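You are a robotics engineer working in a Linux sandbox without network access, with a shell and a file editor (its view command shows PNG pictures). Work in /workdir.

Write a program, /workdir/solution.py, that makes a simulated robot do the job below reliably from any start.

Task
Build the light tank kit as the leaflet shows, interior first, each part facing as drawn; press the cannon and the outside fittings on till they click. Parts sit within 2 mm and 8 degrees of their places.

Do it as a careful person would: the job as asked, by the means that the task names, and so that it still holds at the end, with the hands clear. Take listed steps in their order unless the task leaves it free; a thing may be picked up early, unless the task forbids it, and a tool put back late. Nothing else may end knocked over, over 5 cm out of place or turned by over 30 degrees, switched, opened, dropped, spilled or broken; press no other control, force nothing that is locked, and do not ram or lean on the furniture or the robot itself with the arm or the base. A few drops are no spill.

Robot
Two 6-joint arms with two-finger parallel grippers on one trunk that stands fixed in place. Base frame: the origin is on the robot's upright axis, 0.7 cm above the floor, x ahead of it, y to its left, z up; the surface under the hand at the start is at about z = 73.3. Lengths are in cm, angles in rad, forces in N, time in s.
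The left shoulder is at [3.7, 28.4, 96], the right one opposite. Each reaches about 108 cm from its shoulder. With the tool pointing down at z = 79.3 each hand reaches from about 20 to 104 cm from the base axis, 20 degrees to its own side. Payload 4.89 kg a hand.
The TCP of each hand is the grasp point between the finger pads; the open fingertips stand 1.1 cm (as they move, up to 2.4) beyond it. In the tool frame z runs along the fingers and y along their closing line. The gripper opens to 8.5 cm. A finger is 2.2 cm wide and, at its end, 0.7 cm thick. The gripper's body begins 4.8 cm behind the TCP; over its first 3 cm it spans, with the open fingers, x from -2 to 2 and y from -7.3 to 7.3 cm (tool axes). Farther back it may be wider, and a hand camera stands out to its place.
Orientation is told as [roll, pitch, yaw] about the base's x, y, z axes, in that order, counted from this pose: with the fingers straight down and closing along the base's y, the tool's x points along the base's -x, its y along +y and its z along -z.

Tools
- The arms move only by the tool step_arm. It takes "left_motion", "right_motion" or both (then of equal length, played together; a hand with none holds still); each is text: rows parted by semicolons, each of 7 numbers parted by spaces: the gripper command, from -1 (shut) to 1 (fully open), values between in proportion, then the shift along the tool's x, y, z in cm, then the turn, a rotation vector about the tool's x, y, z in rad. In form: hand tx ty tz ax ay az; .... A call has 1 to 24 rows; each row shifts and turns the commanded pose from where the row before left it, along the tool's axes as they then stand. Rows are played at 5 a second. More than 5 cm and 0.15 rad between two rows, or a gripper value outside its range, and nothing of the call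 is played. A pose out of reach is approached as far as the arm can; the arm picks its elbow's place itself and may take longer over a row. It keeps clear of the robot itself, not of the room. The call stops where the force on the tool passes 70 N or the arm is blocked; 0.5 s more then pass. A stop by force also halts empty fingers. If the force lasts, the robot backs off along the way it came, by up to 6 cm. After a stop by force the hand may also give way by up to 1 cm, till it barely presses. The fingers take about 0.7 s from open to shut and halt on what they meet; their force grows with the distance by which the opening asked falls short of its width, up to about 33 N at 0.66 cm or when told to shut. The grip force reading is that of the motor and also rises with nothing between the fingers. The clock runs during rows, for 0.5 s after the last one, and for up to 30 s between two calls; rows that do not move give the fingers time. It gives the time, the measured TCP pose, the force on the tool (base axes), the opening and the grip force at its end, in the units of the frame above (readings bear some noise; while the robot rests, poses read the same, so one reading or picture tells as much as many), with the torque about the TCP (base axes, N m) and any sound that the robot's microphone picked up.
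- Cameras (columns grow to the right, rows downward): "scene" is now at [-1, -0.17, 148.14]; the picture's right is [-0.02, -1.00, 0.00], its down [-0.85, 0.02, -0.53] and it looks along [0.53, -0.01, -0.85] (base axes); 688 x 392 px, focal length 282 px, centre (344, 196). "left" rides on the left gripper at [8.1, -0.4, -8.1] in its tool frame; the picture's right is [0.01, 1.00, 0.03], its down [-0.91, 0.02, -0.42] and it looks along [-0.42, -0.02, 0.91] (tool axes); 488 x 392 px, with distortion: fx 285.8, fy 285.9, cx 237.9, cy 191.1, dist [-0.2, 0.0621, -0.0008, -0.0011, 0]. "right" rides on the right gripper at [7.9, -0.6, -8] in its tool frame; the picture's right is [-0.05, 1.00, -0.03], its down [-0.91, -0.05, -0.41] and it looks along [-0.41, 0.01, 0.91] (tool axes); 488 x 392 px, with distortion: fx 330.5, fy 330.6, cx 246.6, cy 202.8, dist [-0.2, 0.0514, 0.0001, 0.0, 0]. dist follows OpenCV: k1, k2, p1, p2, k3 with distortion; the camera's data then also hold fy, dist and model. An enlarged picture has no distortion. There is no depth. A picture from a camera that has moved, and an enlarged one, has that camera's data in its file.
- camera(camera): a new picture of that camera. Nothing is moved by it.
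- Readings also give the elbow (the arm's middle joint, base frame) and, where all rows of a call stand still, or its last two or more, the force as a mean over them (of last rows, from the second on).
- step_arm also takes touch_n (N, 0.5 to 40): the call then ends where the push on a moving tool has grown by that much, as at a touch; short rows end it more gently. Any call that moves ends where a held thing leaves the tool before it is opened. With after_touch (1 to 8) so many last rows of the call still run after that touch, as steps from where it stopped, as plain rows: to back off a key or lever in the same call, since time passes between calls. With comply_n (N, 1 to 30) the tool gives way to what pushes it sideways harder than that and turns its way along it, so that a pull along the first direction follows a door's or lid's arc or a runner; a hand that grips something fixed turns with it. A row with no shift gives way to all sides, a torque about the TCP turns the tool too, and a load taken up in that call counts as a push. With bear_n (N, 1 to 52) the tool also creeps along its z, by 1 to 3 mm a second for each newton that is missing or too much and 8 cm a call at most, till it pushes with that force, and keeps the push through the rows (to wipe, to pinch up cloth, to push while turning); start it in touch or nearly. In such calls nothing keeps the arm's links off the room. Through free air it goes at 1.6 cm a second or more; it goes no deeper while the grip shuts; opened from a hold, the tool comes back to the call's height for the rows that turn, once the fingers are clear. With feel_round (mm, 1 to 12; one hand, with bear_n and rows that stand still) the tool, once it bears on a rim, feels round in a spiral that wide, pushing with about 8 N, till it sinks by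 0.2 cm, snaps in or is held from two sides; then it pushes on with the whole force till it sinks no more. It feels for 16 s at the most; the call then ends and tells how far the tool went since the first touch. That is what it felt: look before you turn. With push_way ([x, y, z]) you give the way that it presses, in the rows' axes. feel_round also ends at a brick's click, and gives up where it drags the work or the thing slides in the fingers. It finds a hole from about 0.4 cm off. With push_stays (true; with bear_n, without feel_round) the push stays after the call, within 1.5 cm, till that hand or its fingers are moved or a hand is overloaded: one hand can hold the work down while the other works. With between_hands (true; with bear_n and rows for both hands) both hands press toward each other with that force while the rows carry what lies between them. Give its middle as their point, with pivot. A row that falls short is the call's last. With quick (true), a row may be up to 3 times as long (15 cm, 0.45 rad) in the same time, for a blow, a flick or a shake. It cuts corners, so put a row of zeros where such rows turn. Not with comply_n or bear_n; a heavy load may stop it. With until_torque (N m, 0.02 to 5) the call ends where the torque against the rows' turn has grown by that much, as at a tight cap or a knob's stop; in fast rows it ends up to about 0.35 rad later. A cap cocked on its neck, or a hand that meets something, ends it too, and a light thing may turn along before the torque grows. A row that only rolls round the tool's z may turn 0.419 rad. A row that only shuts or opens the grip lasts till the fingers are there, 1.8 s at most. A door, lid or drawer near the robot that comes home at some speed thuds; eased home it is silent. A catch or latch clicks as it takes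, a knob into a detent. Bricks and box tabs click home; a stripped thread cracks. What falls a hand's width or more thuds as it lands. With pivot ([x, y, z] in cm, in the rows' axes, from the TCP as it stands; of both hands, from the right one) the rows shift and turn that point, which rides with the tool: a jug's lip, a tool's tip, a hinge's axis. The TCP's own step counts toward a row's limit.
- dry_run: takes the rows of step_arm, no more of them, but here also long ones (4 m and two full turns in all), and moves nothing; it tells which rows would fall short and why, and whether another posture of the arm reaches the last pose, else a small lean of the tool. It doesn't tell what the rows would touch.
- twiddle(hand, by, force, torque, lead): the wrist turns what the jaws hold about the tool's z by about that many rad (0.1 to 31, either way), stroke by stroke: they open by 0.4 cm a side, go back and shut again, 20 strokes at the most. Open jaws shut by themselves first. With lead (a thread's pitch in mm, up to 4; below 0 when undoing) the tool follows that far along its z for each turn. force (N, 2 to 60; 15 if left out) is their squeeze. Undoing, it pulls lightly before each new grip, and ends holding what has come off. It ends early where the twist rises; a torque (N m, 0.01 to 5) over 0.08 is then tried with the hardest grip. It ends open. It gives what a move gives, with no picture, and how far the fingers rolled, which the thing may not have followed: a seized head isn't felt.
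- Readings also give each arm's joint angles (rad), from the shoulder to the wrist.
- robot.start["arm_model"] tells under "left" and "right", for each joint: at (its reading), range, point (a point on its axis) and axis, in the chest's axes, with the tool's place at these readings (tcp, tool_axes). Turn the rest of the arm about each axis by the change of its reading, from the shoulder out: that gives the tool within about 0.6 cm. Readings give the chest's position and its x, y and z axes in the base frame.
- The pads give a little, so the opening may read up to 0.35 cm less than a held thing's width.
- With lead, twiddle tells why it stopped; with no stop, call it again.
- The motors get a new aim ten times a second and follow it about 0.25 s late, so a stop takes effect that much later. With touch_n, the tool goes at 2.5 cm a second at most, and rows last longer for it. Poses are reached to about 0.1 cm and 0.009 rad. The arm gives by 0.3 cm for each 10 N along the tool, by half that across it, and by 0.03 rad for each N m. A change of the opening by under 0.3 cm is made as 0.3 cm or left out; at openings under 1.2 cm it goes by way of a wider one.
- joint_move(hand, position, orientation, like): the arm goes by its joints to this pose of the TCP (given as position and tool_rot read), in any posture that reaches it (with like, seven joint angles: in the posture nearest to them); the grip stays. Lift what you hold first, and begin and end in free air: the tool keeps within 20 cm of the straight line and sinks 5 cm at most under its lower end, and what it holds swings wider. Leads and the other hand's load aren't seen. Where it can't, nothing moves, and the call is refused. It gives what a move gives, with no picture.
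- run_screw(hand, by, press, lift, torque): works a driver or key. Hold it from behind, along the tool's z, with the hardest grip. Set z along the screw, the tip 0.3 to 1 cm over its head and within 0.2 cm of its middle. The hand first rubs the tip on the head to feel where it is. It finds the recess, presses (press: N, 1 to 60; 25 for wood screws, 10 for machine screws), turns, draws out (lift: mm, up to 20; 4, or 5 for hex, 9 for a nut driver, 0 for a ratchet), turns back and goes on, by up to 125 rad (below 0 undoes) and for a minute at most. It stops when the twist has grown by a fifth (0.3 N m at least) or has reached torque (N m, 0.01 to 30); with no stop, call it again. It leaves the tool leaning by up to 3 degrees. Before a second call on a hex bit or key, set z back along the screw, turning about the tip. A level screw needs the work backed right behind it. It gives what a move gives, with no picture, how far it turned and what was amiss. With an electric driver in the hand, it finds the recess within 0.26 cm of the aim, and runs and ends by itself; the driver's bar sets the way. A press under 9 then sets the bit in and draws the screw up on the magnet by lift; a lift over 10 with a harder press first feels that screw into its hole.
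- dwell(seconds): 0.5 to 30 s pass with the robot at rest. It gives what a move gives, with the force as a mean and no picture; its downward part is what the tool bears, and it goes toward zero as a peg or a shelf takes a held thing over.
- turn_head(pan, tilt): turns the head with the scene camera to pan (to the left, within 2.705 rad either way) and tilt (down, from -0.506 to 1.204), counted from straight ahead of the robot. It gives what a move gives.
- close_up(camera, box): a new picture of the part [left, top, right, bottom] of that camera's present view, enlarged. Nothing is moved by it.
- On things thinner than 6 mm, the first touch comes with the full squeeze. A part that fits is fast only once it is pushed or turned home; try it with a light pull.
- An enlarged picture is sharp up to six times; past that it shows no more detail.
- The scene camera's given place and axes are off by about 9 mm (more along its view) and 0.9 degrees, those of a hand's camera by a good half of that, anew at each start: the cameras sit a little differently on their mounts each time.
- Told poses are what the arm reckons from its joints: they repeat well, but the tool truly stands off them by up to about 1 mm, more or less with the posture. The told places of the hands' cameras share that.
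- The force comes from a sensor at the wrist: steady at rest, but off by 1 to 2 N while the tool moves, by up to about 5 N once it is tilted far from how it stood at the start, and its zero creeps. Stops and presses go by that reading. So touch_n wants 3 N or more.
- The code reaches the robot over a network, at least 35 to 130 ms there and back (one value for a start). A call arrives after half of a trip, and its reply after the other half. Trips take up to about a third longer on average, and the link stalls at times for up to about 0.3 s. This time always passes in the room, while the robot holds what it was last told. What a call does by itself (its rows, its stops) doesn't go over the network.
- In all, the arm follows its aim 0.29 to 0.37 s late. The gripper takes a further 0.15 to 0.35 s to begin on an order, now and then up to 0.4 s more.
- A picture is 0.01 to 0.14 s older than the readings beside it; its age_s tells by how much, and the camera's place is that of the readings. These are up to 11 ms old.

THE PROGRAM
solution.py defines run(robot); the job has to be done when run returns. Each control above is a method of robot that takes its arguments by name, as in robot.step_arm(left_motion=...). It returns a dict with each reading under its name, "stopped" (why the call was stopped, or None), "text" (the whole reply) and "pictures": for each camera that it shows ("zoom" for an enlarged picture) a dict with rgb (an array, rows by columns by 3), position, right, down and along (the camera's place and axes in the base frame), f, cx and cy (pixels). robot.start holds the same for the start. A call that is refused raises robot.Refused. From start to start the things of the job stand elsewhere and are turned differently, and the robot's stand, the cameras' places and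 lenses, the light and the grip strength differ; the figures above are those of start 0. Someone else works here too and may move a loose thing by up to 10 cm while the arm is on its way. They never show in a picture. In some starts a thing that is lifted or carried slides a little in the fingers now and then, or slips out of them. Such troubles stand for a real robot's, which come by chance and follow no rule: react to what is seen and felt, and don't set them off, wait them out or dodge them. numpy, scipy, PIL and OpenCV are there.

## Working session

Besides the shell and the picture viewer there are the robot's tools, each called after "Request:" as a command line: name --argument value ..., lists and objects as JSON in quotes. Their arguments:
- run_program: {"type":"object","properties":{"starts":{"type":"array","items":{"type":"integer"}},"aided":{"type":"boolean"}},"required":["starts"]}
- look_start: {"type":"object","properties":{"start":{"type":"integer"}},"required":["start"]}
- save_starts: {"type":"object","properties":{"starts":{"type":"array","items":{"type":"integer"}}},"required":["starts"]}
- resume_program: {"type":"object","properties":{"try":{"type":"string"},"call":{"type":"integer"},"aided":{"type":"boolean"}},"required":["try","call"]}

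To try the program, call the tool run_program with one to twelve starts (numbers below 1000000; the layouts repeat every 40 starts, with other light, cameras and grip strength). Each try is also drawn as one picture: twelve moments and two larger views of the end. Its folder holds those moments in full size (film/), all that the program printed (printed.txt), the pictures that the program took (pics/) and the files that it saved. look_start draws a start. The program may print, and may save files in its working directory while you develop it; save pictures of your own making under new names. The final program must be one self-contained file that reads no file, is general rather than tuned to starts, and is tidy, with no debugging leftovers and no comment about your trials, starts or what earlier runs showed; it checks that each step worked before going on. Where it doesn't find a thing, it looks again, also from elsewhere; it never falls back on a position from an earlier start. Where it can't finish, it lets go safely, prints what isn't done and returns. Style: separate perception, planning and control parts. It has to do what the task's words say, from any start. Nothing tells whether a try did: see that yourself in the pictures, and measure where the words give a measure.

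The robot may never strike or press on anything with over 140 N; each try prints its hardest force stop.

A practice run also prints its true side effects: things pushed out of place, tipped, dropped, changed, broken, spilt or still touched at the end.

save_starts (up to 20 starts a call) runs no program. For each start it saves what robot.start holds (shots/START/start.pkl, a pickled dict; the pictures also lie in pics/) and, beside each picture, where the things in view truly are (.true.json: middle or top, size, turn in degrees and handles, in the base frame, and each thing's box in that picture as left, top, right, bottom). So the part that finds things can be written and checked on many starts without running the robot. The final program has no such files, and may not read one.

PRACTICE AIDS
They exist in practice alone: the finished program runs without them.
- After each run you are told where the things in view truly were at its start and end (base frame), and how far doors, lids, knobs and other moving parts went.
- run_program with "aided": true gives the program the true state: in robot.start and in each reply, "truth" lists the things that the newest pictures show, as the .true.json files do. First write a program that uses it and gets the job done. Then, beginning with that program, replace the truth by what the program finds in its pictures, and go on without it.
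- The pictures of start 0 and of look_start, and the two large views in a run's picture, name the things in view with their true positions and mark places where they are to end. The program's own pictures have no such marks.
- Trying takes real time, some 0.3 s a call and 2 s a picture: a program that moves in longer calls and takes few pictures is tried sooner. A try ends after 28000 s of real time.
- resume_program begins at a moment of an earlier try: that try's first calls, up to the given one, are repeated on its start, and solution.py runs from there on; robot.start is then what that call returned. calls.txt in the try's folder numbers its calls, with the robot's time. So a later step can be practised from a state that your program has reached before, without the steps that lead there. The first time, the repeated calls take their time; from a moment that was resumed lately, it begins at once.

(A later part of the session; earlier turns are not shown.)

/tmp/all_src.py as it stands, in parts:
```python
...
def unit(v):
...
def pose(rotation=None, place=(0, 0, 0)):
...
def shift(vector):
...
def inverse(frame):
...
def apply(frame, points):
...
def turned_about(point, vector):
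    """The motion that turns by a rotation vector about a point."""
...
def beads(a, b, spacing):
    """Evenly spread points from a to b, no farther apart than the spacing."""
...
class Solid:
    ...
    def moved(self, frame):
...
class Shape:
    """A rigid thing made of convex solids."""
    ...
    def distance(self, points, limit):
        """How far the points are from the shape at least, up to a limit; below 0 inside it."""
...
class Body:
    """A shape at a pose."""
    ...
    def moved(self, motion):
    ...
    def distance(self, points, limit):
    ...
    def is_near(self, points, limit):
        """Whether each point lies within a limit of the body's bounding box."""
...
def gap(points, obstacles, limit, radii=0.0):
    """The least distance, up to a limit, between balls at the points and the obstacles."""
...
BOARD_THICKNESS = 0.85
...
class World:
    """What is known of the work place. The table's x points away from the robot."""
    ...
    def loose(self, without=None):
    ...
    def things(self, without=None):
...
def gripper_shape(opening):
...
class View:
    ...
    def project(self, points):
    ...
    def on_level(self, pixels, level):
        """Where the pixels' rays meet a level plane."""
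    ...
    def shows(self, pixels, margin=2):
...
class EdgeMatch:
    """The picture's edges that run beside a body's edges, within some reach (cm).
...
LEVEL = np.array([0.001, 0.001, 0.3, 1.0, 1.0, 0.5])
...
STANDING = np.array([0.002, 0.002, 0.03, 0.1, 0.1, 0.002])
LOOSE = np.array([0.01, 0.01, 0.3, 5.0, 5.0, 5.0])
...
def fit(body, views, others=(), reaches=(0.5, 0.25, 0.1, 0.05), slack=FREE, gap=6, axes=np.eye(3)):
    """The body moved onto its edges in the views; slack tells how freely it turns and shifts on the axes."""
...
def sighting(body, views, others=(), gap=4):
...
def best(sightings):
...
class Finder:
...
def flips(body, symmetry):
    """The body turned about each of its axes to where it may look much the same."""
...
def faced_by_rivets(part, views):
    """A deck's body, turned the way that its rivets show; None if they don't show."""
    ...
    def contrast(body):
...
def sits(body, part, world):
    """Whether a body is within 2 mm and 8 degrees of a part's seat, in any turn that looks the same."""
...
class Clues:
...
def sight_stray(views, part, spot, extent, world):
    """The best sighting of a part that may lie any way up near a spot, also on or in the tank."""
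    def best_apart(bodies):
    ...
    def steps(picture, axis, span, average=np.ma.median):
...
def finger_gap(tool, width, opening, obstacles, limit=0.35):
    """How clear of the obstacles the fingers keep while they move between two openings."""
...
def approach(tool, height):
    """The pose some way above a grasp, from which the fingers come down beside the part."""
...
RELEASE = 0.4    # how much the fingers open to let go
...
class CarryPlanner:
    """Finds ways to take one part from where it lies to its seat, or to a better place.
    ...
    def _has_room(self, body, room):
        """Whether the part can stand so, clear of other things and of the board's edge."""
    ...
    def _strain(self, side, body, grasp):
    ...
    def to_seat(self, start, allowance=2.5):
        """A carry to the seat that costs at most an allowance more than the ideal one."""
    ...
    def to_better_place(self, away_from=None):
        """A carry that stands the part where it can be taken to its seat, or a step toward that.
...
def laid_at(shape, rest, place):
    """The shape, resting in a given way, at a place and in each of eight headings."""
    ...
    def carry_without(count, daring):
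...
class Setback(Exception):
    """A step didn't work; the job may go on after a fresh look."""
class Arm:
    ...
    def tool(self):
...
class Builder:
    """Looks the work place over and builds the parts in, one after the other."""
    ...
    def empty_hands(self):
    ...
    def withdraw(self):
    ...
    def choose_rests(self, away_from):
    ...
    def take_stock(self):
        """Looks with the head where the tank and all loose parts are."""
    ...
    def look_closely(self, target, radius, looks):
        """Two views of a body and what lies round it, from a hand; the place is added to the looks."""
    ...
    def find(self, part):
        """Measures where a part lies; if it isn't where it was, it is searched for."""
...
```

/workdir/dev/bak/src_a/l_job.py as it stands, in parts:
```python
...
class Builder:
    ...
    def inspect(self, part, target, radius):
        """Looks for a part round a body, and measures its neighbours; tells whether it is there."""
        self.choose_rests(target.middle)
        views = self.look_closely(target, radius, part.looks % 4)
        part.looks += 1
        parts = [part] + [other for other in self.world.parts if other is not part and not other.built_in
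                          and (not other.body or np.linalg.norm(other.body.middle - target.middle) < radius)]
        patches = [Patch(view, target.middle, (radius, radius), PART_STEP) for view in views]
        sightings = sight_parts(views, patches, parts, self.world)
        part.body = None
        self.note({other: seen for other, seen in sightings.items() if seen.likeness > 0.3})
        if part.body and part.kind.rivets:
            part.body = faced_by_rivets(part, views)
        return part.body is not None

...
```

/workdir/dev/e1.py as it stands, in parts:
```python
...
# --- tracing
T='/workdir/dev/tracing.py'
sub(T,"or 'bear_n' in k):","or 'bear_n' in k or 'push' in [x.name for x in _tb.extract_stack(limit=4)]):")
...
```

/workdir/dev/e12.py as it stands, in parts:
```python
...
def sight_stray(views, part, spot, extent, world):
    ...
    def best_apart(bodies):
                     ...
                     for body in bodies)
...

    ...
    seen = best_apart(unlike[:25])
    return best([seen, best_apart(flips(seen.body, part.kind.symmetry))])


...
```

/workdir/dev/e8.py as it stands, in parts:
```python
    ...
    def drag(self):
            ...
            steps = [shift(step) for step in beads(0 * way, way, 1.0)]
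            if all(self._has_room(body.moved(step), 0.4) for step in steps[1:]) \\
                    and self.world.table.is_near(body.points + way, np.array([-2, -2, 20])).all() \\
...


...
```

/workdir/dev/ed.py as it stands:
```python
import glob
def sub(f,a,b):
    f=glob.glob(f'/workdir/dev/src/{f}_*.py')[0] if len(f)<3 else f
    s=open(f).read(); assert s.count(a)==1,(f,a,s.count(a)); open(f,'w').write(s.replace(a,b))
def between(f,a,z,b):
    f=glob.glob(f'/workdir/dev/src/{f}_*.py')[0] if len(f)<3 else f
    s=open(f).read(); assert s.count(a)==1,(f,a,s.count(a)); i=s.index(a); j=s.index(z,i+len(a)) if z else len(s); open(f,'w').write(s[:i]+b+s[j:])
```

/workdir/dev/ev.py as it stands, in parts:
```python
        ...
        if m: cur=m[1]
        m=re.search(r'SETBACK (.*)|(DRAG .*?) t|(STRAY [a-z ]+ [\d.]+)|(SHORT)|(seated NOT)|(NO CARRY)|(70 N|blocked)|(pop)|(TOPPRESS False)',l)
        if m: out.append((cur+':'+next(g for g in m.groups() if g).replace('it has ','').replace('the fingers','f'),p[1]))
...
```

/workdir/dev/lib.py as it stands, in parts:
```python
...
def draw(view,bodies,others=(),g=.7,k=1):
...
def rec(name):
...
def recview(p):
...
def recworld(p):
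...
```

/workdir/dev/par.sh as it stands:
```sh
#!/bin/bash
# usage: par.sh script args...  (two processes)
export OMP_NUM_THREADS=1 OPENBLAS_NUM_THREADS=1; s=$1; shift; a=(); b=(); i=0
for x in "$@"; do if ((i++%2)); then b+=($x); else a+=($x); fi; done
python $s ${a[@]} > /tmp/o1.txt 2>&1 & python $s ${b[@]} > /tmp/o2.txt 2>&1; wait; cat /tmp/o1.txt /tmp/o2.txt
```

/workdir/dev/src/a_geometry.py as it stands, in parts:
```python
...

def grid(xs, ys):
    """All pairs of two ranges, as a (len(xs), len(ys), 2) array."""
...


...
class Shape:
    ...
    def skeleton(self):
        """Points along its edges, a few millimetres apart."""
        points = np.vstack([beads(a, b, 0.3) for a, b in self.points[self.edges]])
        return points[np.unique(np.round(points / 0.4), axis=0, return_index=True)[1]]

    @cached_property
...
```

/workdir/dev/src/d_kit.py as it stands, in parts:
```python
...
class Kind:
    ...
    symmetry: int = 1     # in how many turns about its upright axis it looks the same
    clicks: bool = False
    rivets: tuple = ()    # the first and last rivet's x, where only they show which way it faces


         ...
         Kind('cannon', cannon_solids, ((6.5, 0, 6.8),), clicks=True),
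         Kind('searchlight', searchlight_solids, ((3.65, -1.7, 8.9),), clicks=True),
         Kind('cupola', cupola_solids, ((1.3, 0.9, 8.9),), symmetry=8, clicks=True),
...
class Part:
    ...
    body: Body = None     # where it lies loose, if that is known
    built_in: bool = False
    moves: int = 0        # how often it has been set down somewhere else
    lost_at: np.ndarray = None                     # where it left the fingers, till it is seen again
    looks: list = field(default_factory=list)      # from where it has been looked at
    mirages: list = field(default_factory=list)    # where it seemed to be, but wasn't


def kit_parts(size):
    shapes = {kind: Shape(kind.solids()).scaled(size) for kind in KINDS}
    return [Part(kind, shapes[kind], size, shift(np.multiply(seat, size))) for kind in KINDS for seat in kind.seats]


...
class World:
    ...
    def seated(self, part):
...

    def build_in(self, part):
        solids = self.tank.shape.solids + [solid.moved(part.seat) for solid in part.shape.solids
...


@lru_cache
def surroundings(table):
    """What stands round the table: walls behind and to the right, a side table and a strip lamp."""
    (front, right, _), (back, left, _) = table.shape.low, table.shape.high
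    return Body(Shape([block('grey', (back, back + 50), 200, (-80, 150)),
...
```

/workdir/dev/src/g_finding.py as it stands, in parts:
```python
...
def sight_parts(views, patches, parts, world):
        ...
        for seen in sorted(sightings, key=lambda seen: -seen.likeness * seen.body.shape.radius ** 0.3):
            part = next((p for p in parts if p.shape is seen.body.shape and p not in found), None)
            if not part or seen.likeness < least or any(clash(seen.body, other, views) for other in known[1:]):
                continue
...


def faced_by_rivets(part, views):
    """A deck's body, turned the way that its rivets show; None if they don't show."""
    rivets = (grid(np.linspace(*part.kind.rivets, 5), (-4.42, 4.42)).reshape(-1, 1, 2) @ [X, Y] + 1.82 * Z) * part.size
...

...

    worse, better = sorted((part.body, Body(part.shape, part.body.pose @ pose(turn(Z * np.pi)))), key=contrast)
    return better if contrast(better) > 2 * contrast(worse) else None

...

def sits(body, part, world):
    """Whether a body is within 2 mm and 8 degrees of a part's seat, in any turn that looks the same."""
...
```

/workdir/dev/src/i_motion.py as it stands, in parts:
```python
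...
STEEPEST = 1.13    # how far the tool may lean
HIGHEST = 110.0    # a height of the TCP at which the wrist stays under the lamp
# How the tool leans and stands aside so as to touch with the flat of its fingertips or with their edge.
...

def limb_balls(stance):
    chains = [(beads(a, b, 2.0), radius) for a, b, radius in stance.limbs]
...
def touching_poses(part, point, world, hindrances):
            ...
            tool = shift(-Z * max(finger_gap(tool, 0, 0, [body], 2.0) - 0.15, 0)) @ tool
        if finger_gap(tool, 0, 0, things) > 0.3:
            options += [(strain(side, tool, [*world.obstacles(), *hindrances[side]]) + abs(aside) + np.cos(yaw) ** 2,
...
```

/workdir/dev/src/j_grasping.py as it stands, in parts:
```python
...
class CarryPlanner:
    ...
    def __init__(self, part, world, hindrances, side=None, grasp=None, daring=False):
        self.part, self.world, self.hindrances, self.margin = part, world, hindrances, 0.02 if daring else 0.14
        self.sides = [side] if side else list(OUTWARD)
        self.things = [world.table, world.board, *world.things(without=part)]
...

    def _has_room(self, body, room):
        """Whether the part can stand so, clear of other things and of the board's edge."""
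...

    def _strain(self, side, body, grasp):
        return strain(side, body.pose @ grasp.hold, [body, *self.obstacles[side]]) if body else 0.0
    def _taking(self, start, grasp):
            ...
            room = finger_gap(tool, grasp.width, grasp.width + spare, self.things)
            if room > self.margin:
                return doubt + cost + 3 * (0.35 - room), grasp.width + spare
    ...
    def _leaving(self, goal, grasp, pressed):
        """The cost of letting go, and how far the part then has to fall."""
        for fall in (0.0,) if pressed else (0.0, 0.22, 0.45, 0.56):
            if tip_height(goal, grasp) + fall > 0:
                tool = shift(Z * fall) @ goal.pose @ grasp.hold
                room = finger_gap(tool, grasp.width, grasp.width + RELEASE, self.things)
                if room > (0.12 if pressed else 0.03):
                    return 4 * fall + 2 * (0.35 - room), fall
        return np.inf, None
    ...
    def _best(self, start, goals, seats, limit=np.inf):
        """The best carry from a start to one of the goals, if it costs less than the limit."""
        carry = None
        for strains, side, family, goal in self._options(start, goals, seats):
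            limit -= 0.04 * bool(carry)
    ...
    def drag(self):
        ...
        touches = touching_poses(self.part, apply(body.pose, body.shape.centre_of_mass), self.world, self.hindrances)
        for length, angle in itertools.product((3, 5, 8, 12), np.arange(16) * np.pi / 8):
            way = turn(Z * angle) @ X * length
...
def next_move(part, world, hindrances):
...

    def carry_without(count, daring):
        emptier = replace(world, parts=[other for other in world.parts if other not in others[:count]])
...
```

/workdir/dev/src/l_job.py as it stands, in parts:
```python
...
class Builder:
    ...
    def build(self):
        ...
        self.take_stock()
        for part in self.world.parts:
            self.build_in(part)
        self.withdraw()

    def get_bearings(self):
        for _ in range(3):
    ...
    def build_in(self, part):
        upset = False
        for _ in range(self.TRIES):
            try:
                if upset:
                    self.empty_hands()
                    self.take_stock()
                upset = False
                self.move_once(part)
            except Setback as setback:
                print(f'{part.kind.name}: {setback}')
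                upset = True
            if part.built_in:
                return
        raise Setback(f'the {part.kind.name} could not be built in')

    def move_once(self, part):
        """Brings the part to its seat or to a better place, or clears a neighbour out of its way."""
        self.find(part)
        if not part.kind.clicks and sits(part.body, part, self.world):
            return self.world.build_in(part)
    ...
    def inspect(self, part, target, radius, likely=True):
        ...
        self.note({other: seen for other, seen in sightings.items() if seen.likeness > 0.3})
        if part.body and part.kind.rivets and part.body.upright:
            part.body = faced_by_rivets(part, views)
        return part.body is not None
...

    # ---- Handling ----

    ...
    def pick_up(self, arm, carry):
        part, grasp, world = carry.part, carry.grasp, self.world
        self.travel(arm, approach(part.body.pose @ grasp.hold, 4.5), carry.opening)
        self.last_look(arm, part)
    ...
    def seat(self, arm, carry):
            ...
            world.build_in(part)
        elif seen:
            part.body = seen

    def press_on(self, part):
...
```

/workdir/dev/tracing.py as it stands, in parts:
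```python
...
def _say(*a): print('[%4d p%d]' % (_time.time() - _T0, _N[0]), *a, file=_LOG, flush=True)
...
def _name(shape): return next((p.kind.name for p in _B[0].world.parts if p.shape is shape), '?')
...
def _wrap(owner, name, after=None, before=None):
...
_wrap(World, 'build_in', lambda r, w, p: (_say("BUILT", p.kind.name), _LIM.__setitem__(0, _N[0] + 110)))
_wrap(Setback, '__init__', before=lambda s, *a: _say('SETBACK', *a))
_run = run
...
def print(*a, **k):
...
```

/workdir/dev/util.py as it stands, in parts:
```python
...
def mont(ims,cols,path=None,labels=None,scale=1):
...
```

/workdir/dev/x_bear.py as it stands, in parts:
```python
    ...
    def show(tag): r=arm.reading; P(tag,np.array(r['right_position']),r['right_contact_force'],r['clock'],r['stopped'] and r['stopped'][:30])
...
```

View /workdir/dev/v/a.png

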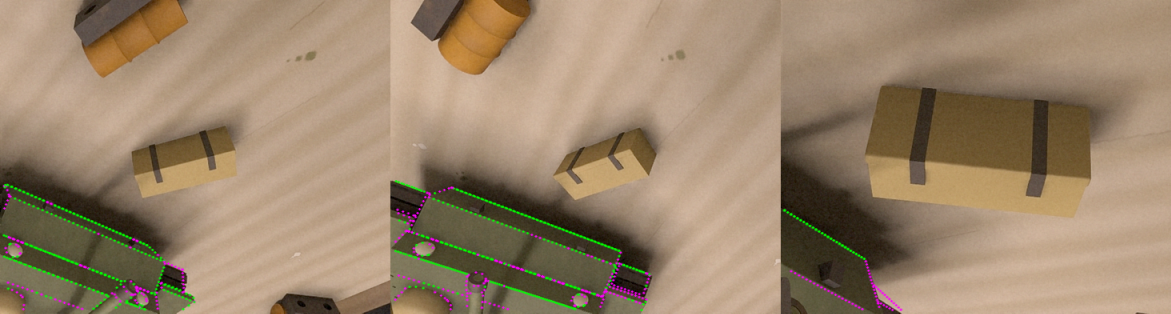

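```bash
cd /workdir/dev
cat > t46.py <<'EOF'
from lib import *
R=rec('026_start32'); ims=[]
for a in (256,294):
    V=[recview(R[n]) for n in range(a,a+4)]; W=recworld(R[a+3]); part=[p for p in W.parts if p.kind.name=='grille deck'][0]
    spot=np.mean([v.on_level(v.size/2,W.level+1) for v in V],axis=0)
    s=sight_stray(V,part,spot,11,W); part.body=s.body; print(s.likeness,s.body.middle,s.body.pose[:3,2],faced_by_rivets(part,V) is not None)
    ims+=[draw(v,[s.body],[W.tank]) for v in V]
R=rec('026_start34'); W=recworld(R[202]); ims+=[draw(recview(R[n]),W.loose(),[W.tank]) for n in (200,201,215,216)]
mont(ims,4,'v/a.png',scale=.8)
EOF
python t46.py
```

```text
0.34115121171547863 [51.122 -4.603 83.025] [-0.077  0.499  0.863] False
0.6068895563927005 [50.886 -4.704 82.447] [0.16  0.362 0.919] True
```

View /workdir/dev/v/a.png

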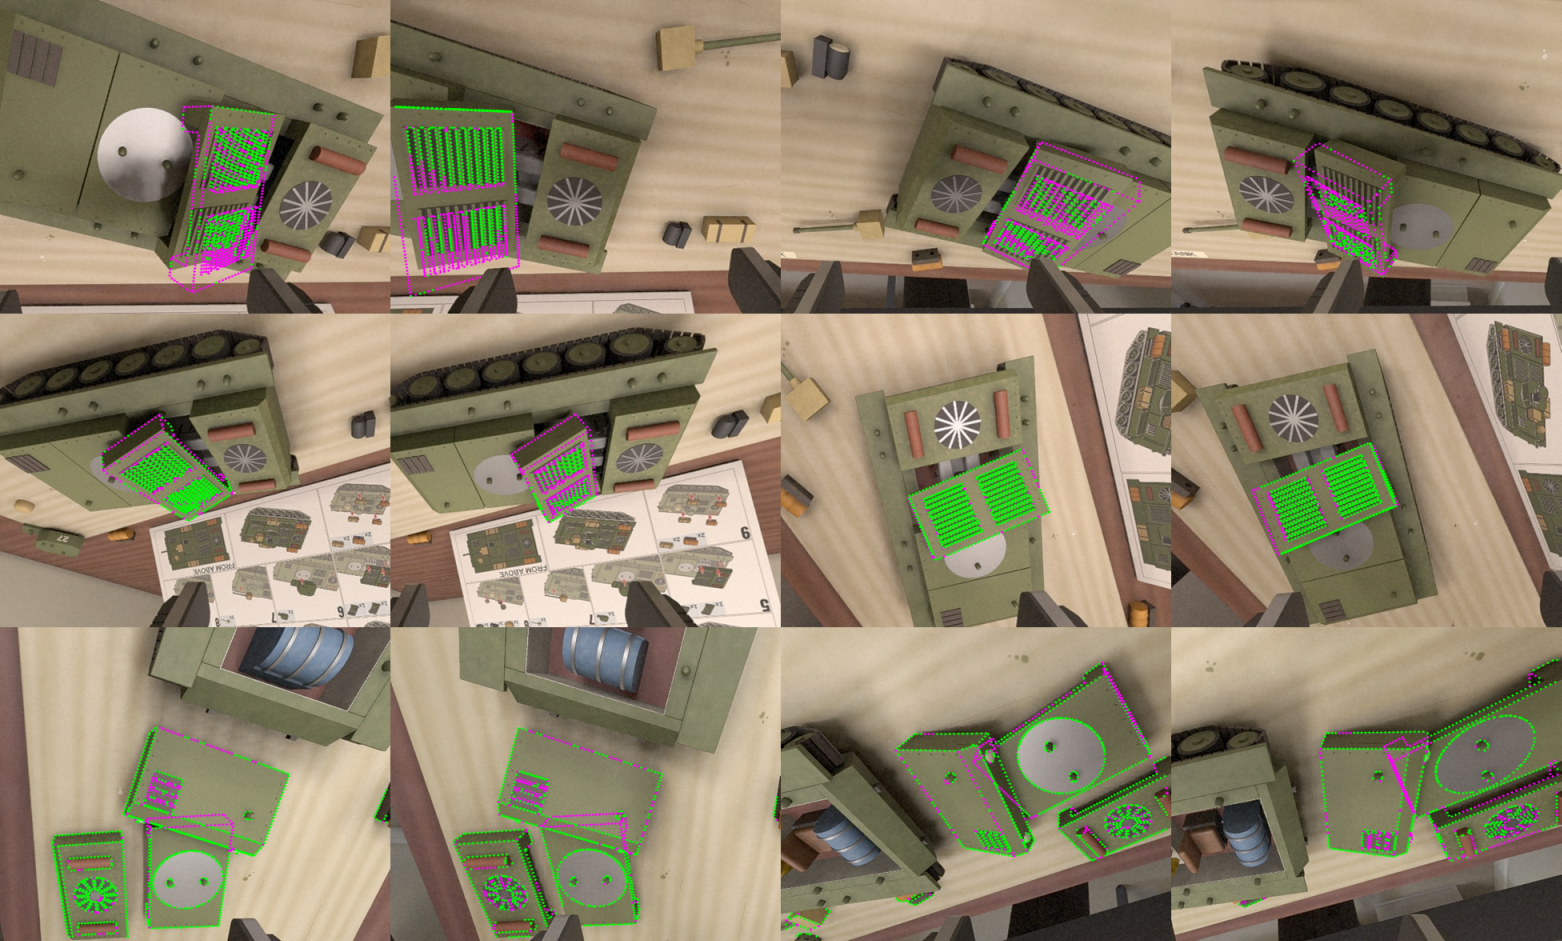

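```bash
cd /workdir/dev && cat > e13.py <<'EOF'
from ed import *
# A: overhangs
sub('a',"""        points = np.vstack([beads(a, b, 0.3) for a, b in self.points[self.edges]])
        return points[np.unique(np.round(points / 0.4), axis=0, return_index=True)[1]]
""","""        return thinned(np.vstack([beads(a, b, 0.3) for a, b in self.points[self.edges]]), 0.4)

    @cached_property
    def underneath(self):
        \"\"\"Points in the free room under whatever juts out from it.\"\"\"
        points = thinned(np.vstack([self.skeleton - Z * drop for drop in np.arange(0, self.high[2], 0.4)]), 0.4)
        points = points[points[:, 2] > 0]
        return points[self.distance(points, 0.6) > 0.5]
""")
sub('a',"def grid(xs, ys):","""def thinned(points, spacing):
    return points[np.unique(np.round(points / spacing), axis=0, return_index=True)[1]]


def grid(xs, ys):""")
sub('i',"def limb_balls(stance):",'''def is_overhung(body, tank, margin):
    """Whether something that juts out from the tank is in the way of a body that goes up or comes down."""
    return gap(apply(tank.pose, tank.shape.underneath), [body], margin) < margin


def can_approach(tool, opening, tank, margin):
    """Whether the fingers keep clear of the tank on their way down to a pose."""
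    if not tank.is_near(tool[:3, 3], np.array([20, 20, np.inf])):
        return True
    tools = [approach(tool, height) for height in (0, 1.5, 3, APPROACH)]
    return not any(is_overhung(Body(gripper_shape(round(opening, 2)), each), tank, margin)
                   or finger_gap(each, opening, opening, [tank]) < 0 for each in tools)


def limb_balls(stance):''')
sub('i',"HIGHEST = 110.0 ","APPROACH = 4.5     # from how far the fingers come straight at a part\nHIGHEST = 110.0 ")
sub('l',"approach(part.body.pose @ grasp.hold, 4.5)","approach(part.body.pose @ grasp.hold, APPROACH)")
sub('i',"        if finger_gap(tool, 0, 0, things) > 0.3:","        if finger_gap(tool, 0, 0, things) > 0.3 and can_approach(tool, 0, world.tank, 0.4):")
sub('j',"            if room > self.margin:","            if room > self.margin and can_approach(tool, grasp.width + spare, self.world.tank, 0.3 + 2 * self.margin):")
sub('j',"""                if room > (0.12 if pressed else 0.03):
""","""                if room > (0.12 if pressed else 0.03) and can_approach(tool, opening, self.world.tank, 0.4):
""")
sub('j',"""        for fall in (0.0,) if pressed""","""        opening = grasp.width + RELEASE
        for fall in (0.0,) if pressed""")
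sub('j',"finger_gap(tool, grasp.width, grasp.width + RELEASE, self.things)","finger_gap(tool, grasp.width, opening, self.things)")
sub('j',"""        carry = None
        for strains, side""","""        if start and not self.daring and is_overhung(start, self.world.tank, 0.1):
            return None
        carry = None
        for strains, side""")
sub('j',"""        self.part, self.world, self.hindrances, self.margin = part, world, hindrances, 0.02 if daring else 0.14
""","""        self.part, self.world, self.hindrances = part, world, hindrances
        self.daring, self.margin = daring, 0.02 if daring else 0.14
""")
# C: drags
between('j',"    def _has_room(self, body, room):","    def _strain(",'''    def _has_room(self, body):
        """Whether the part can stand so, clear of other things and of the board's edge."""
        ground = self.world.ground(body.points + 0.8 * unit(body.points - body.middle))
        return (gap(body.skeleton, self.world.things(without=self.part), 1.0) >= 1.0
                and np.abs(ground - body.bottom).max() < BOARD_THICKNESS / 2
                and not is_overhung(body, self.world.tank, 1.0))

    def _stands(self, face, place):
        """The part on one of its faces at a place, in those headings in which there is room for it."""
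        return list(filter(self._has_room, laid_at(self.part.shape, self.rests[face], place)))

''')
sub('j',"""        for length, angle in itertools.product((3, 5, 8, 12)""","""        rooms = {thing: gap(body.skeleton, [thing], 0.6) - 0.2 for thing in self.things}
        for length, angle in itertools.product((2, 3, 5, 8, 12)""")
sub('j',"if all(self._has_room(body.moved(step), 0.4) for step in steps[1:]) \\","if all(gap(apply(step, body.skeleton), [thing], 0.6) > rooms[thing] for step in steps for thing in rooms) \\")
between('j',"    def carry_without(count, daring):",None,'''    def carry(planner):
        return part.faced and planner.to_seat(part.body, 2.5 + part.moves) or planner.to_better_place()

    def move_or_clearing(plan, daring):
        def move_without(count):
            emptier = replace(world, parts=[other for other in world.parts if other not in others[:count]])
            return plan(CarryPlanner(part, emptier, hindrances, daring=daring))

        move = move_without(0)
        if move or not others or not move_without(len(others)):
            return move
        clearings = (CarryPlanner(other, world, hindrances, daring=daring).to_better_place(part.body)
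                     for other in reversed(others[:next(filter(move_without, itertools.count(1)))]))
        return next(filter(None, clearings), None)

    return move_or_clearing(carry, False) or move_or_clearing(CarryPlanner.drag, False) or move_or_clearing(carry, True)


''')
# D: facing
sub('d',"    built_in: bool = False\n","    faced: bool = True    # whether it is known which way it faces\n    built_in: bool = False\n")
sub('g',"""turned the way that its rivets show; None if they don't show.""","""turned the way that its rivets show, and whether they show that plainly.""")
sub('g',"return better if contrast(better) > 2 * contrast(worse) else None","return better, part.body.upright and contrast(better) > 2 * contrast(worse)")
sub('l',"""        if part.body and part.kind.rivets and part.body.upright:
            part.body = faced_by_rivets(part, views)""","""        if part.body and part.kind.rivets:
            part.body, part.faced = faced_by_rivets(part, views)""")
sub('l',"if not part.kind.clicks and sits(part.body","if part.faced and not part.kind.clicks and sits(part.body")
# B: basin hopping
sub('gg',"""    return best([seen, best_apart(flips(seen.body, part.kind.symmetry))])
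""","""    seen = best([seen, best_apart(flips(seen.body, part.kind.symmetry))])
    for turning, shifting in np.random.default_rng(0).normal(0, 0.3, (40 * bool(seen.body), 2, 3)):
        shake = shift(shifting) @ turned_about(seen.body.middle, 1.5 * turning / part.shape.radius)
        seen = best([seen, best_apart([seen.body.moved(shake)])])
    return seen
""")
EOF
python e13.py && sed -i 's/faced_by_rivets(part,V) is not None/faced_by_rivets(part,V)[1]/' t46.py && time python t46.py; cat t32.py; time python t32.py 026_start34 202
```

```text
0.5938333655097173 [50.865 -4.772 82.34 ] [0.131 0.364 0.922] True
0.6278660335444246 [50.904 -4.774 82.321] [0.126 0.366 0.922] True
from lib import *
import time
R=rec(sys.argv[1]); W=recworld(R[int(sys.argv[2])]); other={'left':'right','right':'left'}
p=next(p for p in W.parts if not p.built_in); b0=p.body
for k in range(4):
    rest={k:resting_pose(k,W,p.body.middle) for k in OUTWARD}; H={k:arm_bodies(other[k],rest[other[k]],8.5) for k in OUTWARD}
    t=time.time(); c=next_move(p,W,H); print('%.1fs'%(time.time()-t),end=' ')
    if not c: print('none'); break
    if isinstance(c,Drag): print('drag',c.side,c.tool[:3,2],c.way); p.body=p.body.moved(shift(c.way)); continue
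    print(c.part.kind.name,c.side,c.cost,c.seats,c.goal.middle)
    if c.seats: break
    c.part.body=c.goal; c.part.moves+=1
im=np.full((700,900,3),255,np.uint8); f=lambda q: np.int32(np.column_stack([450-6*q[:,1],850-6*q[:,0]]))
for b in [W.table,W.board,b0,*W.things()]: cv2.polylines(im,[cv2.convexHull(f(b.points))],True,(255,0,0) if b is p.body else (0,0,255) if b is b0 else (0,0,0))
Image.fromarray(im[100:700,60:840]).save('v/a.png')
46.5s drag right [ 0.  0. -1.] [ 2.121 -2.121  0.   ]
2.5s nose deck right 7.260313179640973 False [ 52.681 -35.671  75.262]
0.8s nose deck right 2.820927063002184 True [ 43.333 -12.697  79.992]
real	0m40.452s
user	0m51.779s
sys	0m0.203s

real	0m50.783s
user	0m50.802s
sys	0m0.072s
```

```bash
cd /workdir/dev && cat > e14.py <<'EOF'
from ed import *
import re
sub('d',"    clicks: bool = False\n","    clicks_onto: str = ''\n")
s=open('src/d_kit.py').read()
for name,on in (('cannon','turret'),('searchlight','turret'),('cupola','turret'),('hatch','nose deck'),('crate','hull'),('drum','hull')):
    s,n=re.subn(r"(Kind\('%s'.*)clicks=True"%name,r"\1clicks_onto='%s'"%on,s); assert n==1
open('src/d_kit.py','w').write(s)
sub('d',"which way it faces\n\n\n# In the","which way it faces\n\n    @property\n    def clicks(self):\n        return bool(self.clicks_onto)\n\n\n# In the")
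sub('d',"    built_in: bool = False\n","    tries: int = 0\n")
sub('d',"where it seemed to be, but wasn't\n","""where it seemed to be, but wasn't
    fitted: list = field(default_factory=list)     # the tank's solids that come off with it

    @property
    def built_in(self):
        return bool(self.fitted)
""")
between('d',"    def build_in(self, part):","\n\n@lru_cache\ndef surroundings",'''    def next_part(self):
        return next((part for part in self.parts if not part.built_in), None)

    def build_in(self, part):
        """Makes a part one with the tank, and with the part that it has clicked onto."""
        part.body = None
        part.fitted = [solid.moved(part.seat) for solid in part.shape.solids if solid.points[:, 2].max() > 0.01]
        self.tank = Body(Shape(self.tank.shape.solids + part.fitted), self.tank.pose)
        for carrier in self.parts:
            if carrier.kind.name == part.kind.clicks_onto:
                carrier.fitted += part.fitted
                carrier.shape = Shape([solid.moved(inverse(carrier.seat)) for solid in carrier.fitted])

    def loosen(self, part):
        self.tank = Body(Shape([solid for solid in self.tank.shape.solids if solid not in part.fitted]), self.tank.pose)
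        part.body, part.fitted = self.seated(part), []
''')
sub('g',"def sits(body, part, world):",'''def dislodged(views, world):
    """The parts that only rest on their pegs, and that the views should show at their seats but don't."""
    def is_amiss(body):
        shown, whole = (sum(EdgeMatch(body, view, 0.06, others).plain.sum() for view in views)
                        for others in (world.things(), ()))
        body = fit(body, views, world.things(), (0.15,), STANDING)
        dislodged.seen.append((body.shape, shown, whole, sighting(body, views, world.things()).likeness))  # DEV
        return shown > 0.4 * whole + 20 and sighting(body, views, world.things()).likeness < 0.25

    dislodged.seen = []  # DEV
    return [part for part in world.parts if part.built_in and not part.kind.clicks and is_amiss(world.seated(part))]


def sits(body, part, world):''')
EOF
python e14.py; cat > t47.py <<'EOF'
from lib import *
for d in sys.argv[1:]:
    R=rec(d)
    for n,p in R.items():
        if 'look_closely' not in p['where'] or 'look_closely' not in R[n-1]['where'] or 'look_closely' in R[n-2]['where']: continue
        V=[recview(R[n-1]),recview(p)]; H=p['state']['h']
        if not all(v.shows(v.project(H[:3,3]+5*Z),40) for v in V): continue
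        W=recworld(p); W.tank=fit(W.tank,V,W.loose(),slack=LEVEL); r=dislodged(V,W); nm={q.shape:q.kind.name for q in W.parts}
        print(d[-2:],n,W.next_part().kind.name,':',' '.join('%s %d/%d %.2f;'%(nm[s][:8],a,b,l) for s,a,b,l in dislodged.seen if a>.3*b+10),[q.kind.name for q in r],flush=True)
EOF
time ./par.sh t47.py 021_start29 026_start31 026_start33 026_start37
```

```text
29 151 searchlight : nose dec 284/342 0.36; turret d 165/443 0.50; exhaust  234/303 0.79; grille d 499/642 0.72; turret 453/482 0.09; ['turret']
29 167 searchlight : nose dec 226/284 0.28; exhaust  205/270 0.73; grille d 288/568 0.63; turret 516/571 0.08; ['turret']
29 173 searchlight : nose dec 220/267 0.42; turret d 208/506 0.25; exhaust  406/484 0.71; grille d 486/701 0.62; turret 527/548 0.05; ['turret']
29 179 searchlight : nose dec 374/480 0.54; turret d 188/475 0.45; grille d 560/626 0.82; turret 444/475 0.07; ['turret']
29 185 searchlight : nose dec 230/399 0.42; grille d 473/544 0.55; turret 426/470 0.07; ['turret']
29 197 searchlight : nose dec 182/216 0.33; exhaust  350/427 0.74; grille d 362/614 0.62; turret 474/513 0.05; ['turret']
33 175 nose deck : gearbox 91/117 0.40; seat 60/77 0.53; shell bi 140/164 0.51; engine 174/196 0.63; radiator 144/168 0.41; fuel cel 22/31 0.65; []
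33 217 turret deck : seat 110/133 0.26; shell bi 319/319 0.44; engine 134/134 0.49; nose dec 473/473 0.11; ['nose deck']
33 346 crate : nose dec 37/89 0.68; turret d 134/217 0.56; exhaust  59/102 0.74; grille d 217/283 0.70; turret 97/97 0.33; []
33 435 drum : turret d 85/217 0.37; exhaust  624/624 0.64; grille d 603/664 0.31; turret 86/86 0.62; []
31 56 gearbox :  []
31 178 turret deck : seat 78/130 0.00; shell bi 275/275 0.07; engine 213/227 0.39; radiator 138/197 0.39; fuel cel 64/106 0.71; nose dec 425/425 0.56; ['seat', 'shell bin']
31 198 exhaust deck : shell bi 57/147 0.18; engine 76/146 0.56; fuel cel 68/134 0.04; nose dec 103/151 0.54; turret d 198/198 0.59; []
31 216 grille deck : engine 141/227 0.51; turret d 222/222 0.76; exhaust  715/715 0.43; []
37 113 turret deck : seat 69/94 0.23; shell bi 208/208 0.51; engine 198/198 0.59; radiator 143/175 0.54; fuel cel 105/136 0.61; nose dec 357/357 0.75; ['seat']
real	0m14.719s
user	0m20.282s
sys	0m0.200s
```

```bash
cd /workdir/dev
python tr.py '021_start15' 'p213' 30 'push|bear|tank|load' | cut -c1-150 | head -16; python tr.py '020_start20' 'p172' 30 'push|bear|tank|load' | cut -c1-150 | head -10
```

```text
== 021_start15 [1889 p237] END
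p213 pre 0.77 [0 -0.07 0 ] [0.1 0 0 ]d
p213 held 3.81 [-0.13 0 0.06] [0 0 0.]d
p213 let go at [12.92 19.76 4.49] [ 0.2 1.1 155.9]d 0.0
p213 SETBACK it has slipped from the fingers
p226 seen1 drum 0.65 | unseen []
p228 seen2 drum 0.65 [49.9 -9. 74.8] t86 | unseen []
p230 seen4 drum 0.69 [49.9 -9. 74.8] t86 | unseen []
p230 CARRY drum right c3.7 t56/30 X z1.25 w3.79 f0.00 o1.1 MOVE [54.33 -12.28 75.2 ]
p231 pre 0.80 [0.03 0 -0.01] [0 0 0.]d
p231 held 3.81 [0.08 0 -0.07] [0 0 0.]d
p231 right r17 changed by as [53.13 -13.46 77.29] [0.6, 0.9, 1.7] 3.81
p231 let go at [7.78 19.69 -4.69] [ 0.1 0.5 111.8]d 3.81
p233 seen2 drum 0.77 [54.3 -12.4 75.2] t0 | unseen []
p233 CARRY drum right c0.9 t0/0 X z0.57 w3.79 f0.00 o1.1 SEAT
p234 pre 0.82 [-0.02 0.02 0 ] [0.2 0.1 -0.2]d
== 020_start20 [1947 p213] END
p172 pre 0.67 [-0.01 0 0 ] [0 0 -0.3]d
p172 held 4.30 [-0.01 0 -0.01] [0 0 0.]d
p172 let go at [10.22 1.7 7.74] [0.5 -0.1 16.8]d 0.0
p172 SETBACK it has slipped from the fingers
p180 seen1 crate 0.74; drum 0.60; drum 0.52 | unseen []
p182 seen2 crate 0.73 [35.2 -22.4 75. ] t0 | unseen []
p182 CARRY crate right c1.3 t0/0 X z0.41 w4.30 f0.00 o1.1 SEAT
p183 pre 0.79 [0.01 0.04 0 ] [-0.2 -0.1 0.2]d
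p183 held 4.30 [0.02 0 0.03] [0 0 0.]d
```

```bash
cd /workdir/dev && cat > e15.py <<'EOF'
from ed import *
sub('g',"likeness < 0.25\n\n    dislodged","likeness < 0.17\n\n    dislodged")
sub('g',"""            part = next((p for p in parts if p.shape is seen.body.shape and p not in found), None)
""","""            alike = [p for p in parts if p.shape is seen.body.shape and p not in found]
            part = min(alike, key=lambda p: not (p.body and p.body.is_near(seen.body.middle, 0.5)), default=None)
""")
between('l',"        for part in self.world.parts:\n            self.build_in(part)","    def get_bearings",'''        upset = False
        while part := self.world.next_part():
            part.tries += 1
            if part.tries > self.TRIES:
                raise Setback(f'the {part.kind.name} could not be built in')
            try:
                if upset:
                    self.empty_hands()
                    self.take_stock()
                upset = False
                self.work_on(part)
            except Setback as setback:
                print(f'{part.kind.name}: {setback}')
                upset = part.troubled = True
        self.withdraw()

''')
between('l',"    def build_in(self, part):","        if part.faced and",'''    def work_on(self, part):
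        """Takes one step with a part. The tank is looked over after any trouble, and when it is finished."""
        self.find(part)
        if part.troubled:
            self.review()
        if part is self.world.next_part():
            self.move_once(part)
        if part.built_in and (part.troubled or not self.world.next_part()):
            self.review()

    def move_once(self, part):
        """Brings the part to its seat or to a better place, or clears a neighbour out of its way."""
''')
sub('l',"    # ---- Handling ----",'''    def review(self):
        """Looks the tank over; parts that have come off their pegs are to be built in anew."""
        world = self.world
        self.choose_rests(world.tank.middle)
        if views := self.look_closely(world.tank, world.tank.shape.radius, []):
            world.tank = fit(world.tank, views, world.loose(), slack=LEVEL)
            for part in dislodged(views, world):
                print(f'{part.kind.name}: it has left its place')
                world.loosen(part)

    # ---- Handling ----''')
sub('l',"""        elif seen:
            part.body = seen
""","""        else:
            part.body, part.troubled = seen or part.body, True
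""")
sub('d',"    tries: int = 0\n","    tries: int = 0\n    troubled: bool = False\n")
sub('tracing.py',"_wrap(Setback,","""_wrap(_G, 'dislodged', lambda r, v, w: _say(' REVIEW', 'LOOSE' * bool(r), [p.kind.name for p in r], ' '.join('%s %.2f;' % (_name(s)[:8], l) for s, a, b, l in dislodged.seen if a > .4 * b + 20)))
_wrap(Setback,""")
sub('ev.py',"|(TOPPRESS False)","|(TOPPRESS False)|(LOOSE .*?\\])")
EOF
python e15.py; cat t17.py; time ./par.sh t17.py $(seq 0 39) | cut -c1-200
```

```text
from lib import *
import time
for st in map(int,sys.argv[1:]):
    W=fakeworld(st); rest={k:resting_pose(k,W,W.tank.middle) for k in OUTWARD}; other={'left':'right','right':'left'}
    H={k:arm_bodies(other[k],rest[other[k]],8.5) for k in OUTWARD}; out=[]; T0=time.time(); V=len(sys.argv)<3
    eye=np.array([0,0,148.]); 
    for k in OUTWARD:
        cv=calibration_viewpoints(k,W,H); seq=[rest[k],unhiding_pose(k,W,eye),*cv,rest[k]]
        if len(cv)<6: out.append(f'cal {k} {len(cv)}')
        for a,b in zip(seq,seq[1:]):
            if route(k,a,b,gripper_points(8.5),W,H[k]) is None: out.append('CALROUTE')
    for p in W.parts:
        for n in range(6):
            rest={k:resting_pose(k,W,p.body.middle) for k in OUTWARD}; H={k:arm_bodies(other[k],rest[other[k]],8.5) for k in OUTWARD}
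            t0=time.time(); vp=stereo_viewpoints(p.body,W,H,rest,[])
            if not vp: out.append(p.kind.name+' NOVIEW %s %s'%(p.body.middle.round(),[r[:3,3] for r in rest.values()]))
            t1=time.time(); c=next_move(p,W,H)
            if not c: out.append(p.kind.name+' NOPLAN %s %s %s'%(p.body.middle.round(),p.body.pose[:2,0].round(1),apply(inverse(W.table.pose),p.body.middle)-W.table.shape.low)); W.build_in(p); break
            if isinstance(c,Drag): out.append(p.kind.name+' DRAG'); p.body=p.body.moved(shift(c.way)); continue
            q=c.part; pick=q.body.pose@c.grasp.hold; drop=c.goal.pose@c.grasp.hold; t2=time.time(); ol=np.vstack([gripper_points(round(c.grasp.width,1)),apply(inverse(c.grasp.hold),q.shape.points)])
            R=[route(c.side,pick,drop,ol,W,H[c.side],True),route(c.side,drop,rest[c.side],gripper_points(8.5),W,H[c.side])]
            if vp: k,pr=vp; R+=[route(k,rest[k],pr[0],gripper_points(8.5),W,H[k]),route(k,*pr,gripper_points(8.5),W,H[k]),route(c.side,pr[1] if k==c.side else rest[c.side],pick,gripper_points(8.5),W,H[c.side])]
            d='%s %s c%.1f t%d/%d %s z%.2f f%.2f o%.1f'%(q.kind.name[:8],c.side[0],c.cost,np.degrees(tilt(pick)),np.degrees(tilt(drop)),'XY'[int(abs(c.grasp.hold[1,1])>.5)],apply(c.grasp.hold,[0,0,fingertip(c.grasp.width)])[2],c.fall,c.opening-c.grasp.width)+('' if c.seats else ' MOVE')+''.join(' NOROUTE%d'%i for i,r in enumerate(R) if r is None)
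            if V: print(d,'%.1f %.1f %.1fs'%(t1-t0,t2-t1,time.time()-t2),[r and len(r) for r in R])
            elif 'NOR' in d or (not c.seats and (q is not p or n>1)) or (c.seats and tilt(drop)>.1 and c.cost>6) or t2-t1>25: out.append(d+(' %ds'%(t2-t1))*(t2-t1>25))
            if c.seats: W.build_in(p); break
            q.body=c.goal; q.moves+=1
        else: out.append(p.kind.name+' LOOP'); W.build_in(p)
    print(st,'%.0fs'%(time.time()-T0),'; '.join(out),flush=True)
Still running in the background as job /tmp/bash_jobs.1000/3ec56ccefa44 (pid 9983).
```

```bash
cd /workdir/dev; cat /tmp/bash_jobs.1000/3ec56ccefa44/rc 2>/dev/null; tail -n 50 /tmp/bash_jobs.1000/3ec56ccefa44/stdout | cut -c1-200; echo ---; tail -n 5 /tmp/o1.txt | cut -c1-200; tail -n 5 /tmp/o2.txt | cut -c1-200; ps aux | grep t17 | head
```

```text
from lib import *
import time
for st in map(int,sys.argv[1:]):
    W=fakeworld(st); rest={k:resting_pose(k,W,W.tank.middle) for k in OUTWARD}; other={'left':'right','right':'left'}
    H={k:arm_bodies(other[k],rest[other[k]],8.5) for k in OUTWARD}; out=[]; T0=time.time(); V=len(sys.argv)<3
    eye=np.array([0,0,148.]); 
    for k in OUTWARD:
        cv=calibration_viewpoints(k,W,H); seq=[rest[k],unhiding_pose(k,W,eye),*cv,rest[k]]
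        if len(cv)<6: out.append(f'cal {k} {len(cv)}')
        for a,b in zip(seq,seq[1:]):
            if route(k,a,b,gripper_points(8.5),W,H[k]) is None: out.append('CALROUTE')
    for p in W.parts:
        for n in range(6):
            rest={k:resting_pose(k,W,p.body.middle) for k in OUTWARD}; H={k:arm_bodies(other[k],rest[other[k]],8.5) for k in OUTWARD}
            t0=time.time(); vp=stereo_viewpoints(p.body,W,H,rest,[])
            if not vp: out.append(p.kind.name+' NOVIEW %s %s'%(p.body.middle.round(),[r[:3,3] for r in rest.values()]))
            t1=time.time(); c=next_move(p,W,H)
            if not c: out.append(p.kind.name+' NOPLAN %s %s %s'%(p.body.middle.round(),p.body.pose[:2,0].round(1),apply(inverse(W.table.pose),p.body.middle)-W.table.shape.low)); W.build_in(p); break
            if isinstance(c,Drag): out.append(p.kind.name+' DRAG'); p.body=p.body.moved(shift(c.way)); continue
            q=c.part; pick=q.body.pose@c.grasp.hold; drop=c.goal.pose@c.grasp.hold; t2=time.time(); ol=np.vstack([gripper_points(round(c.grasp.width,1)),apply(inverse(c.grasp.hold),q.shape.points)])
            R=[route(c.side,pick,drop,ol,W,H[c.side],True),route(c.side,drop,rest[c.side],gripper_points(8.5),W,H[c.side])]
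            if vp: k,pr=vp; R+=[route(k,rest[k],pr[0],gripper_points(8.5),W,H[k]),route(k,*pr,gripper_points(8.5),W,H[k]),route(c.side,pr[1] if k==c.side else rest[c.side],pick,gripper_points(8.5),W,H
            d='%s %s c%.1f t%d/%d %s z%.2f f%.2f o%.1f'%(q.kind.name[:8],c.side[0],c.cost,np.degrees(tilt(pick)),np.degrees(tilt(drop)),'XY'[int(abs(c.grasp.hold[1,1])>.5)],apply(c.grasp.hold,[0,0,fin
            if V: print(d,'%.1f %.1f %.1fs'%(t1-t0,t2-t1,time.time()-t2),[r and len(r) for r in R])
            elif 'NOR' in d or (not c.seats and (q is not p or n>1)) or (c.seats and tilt(drop)>.1 and c.cost>6) or t2-t1>25: out.append(d+(' %ds'%(t2-t1))*(t2-t1>25))
            if c.seats: W.build_in(p); break
            q.body=c.goal; q.moves+=1
        else: out.append(p.kind.name+' LOOP'); W.build_in(p)
    print(st,'%.0fs'%(time.time()-T0),'; '.join(out),flush=True)
---
12 44s 
14 47s 
16 52s 
18 50s 
20 51s 
13 47s 
15 46s 
17 54s 
19 48s 
21 50s 
agent     9988  0.0  0.1   5392  4204 ?        S    16:01   0:00 /bin/bash ./par.sh t17.py 0 1 2 3 4 5 6 7 8 9 10 11 12 13 14 15 16 17 18 19 20 21 22 23 24 25 26 27 28 29 30 31 32 33 34 35 36 37 38 39
agent    10019  0.0  0.0   4320  2664 ?        S    16:10   0:00 grep t17
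```

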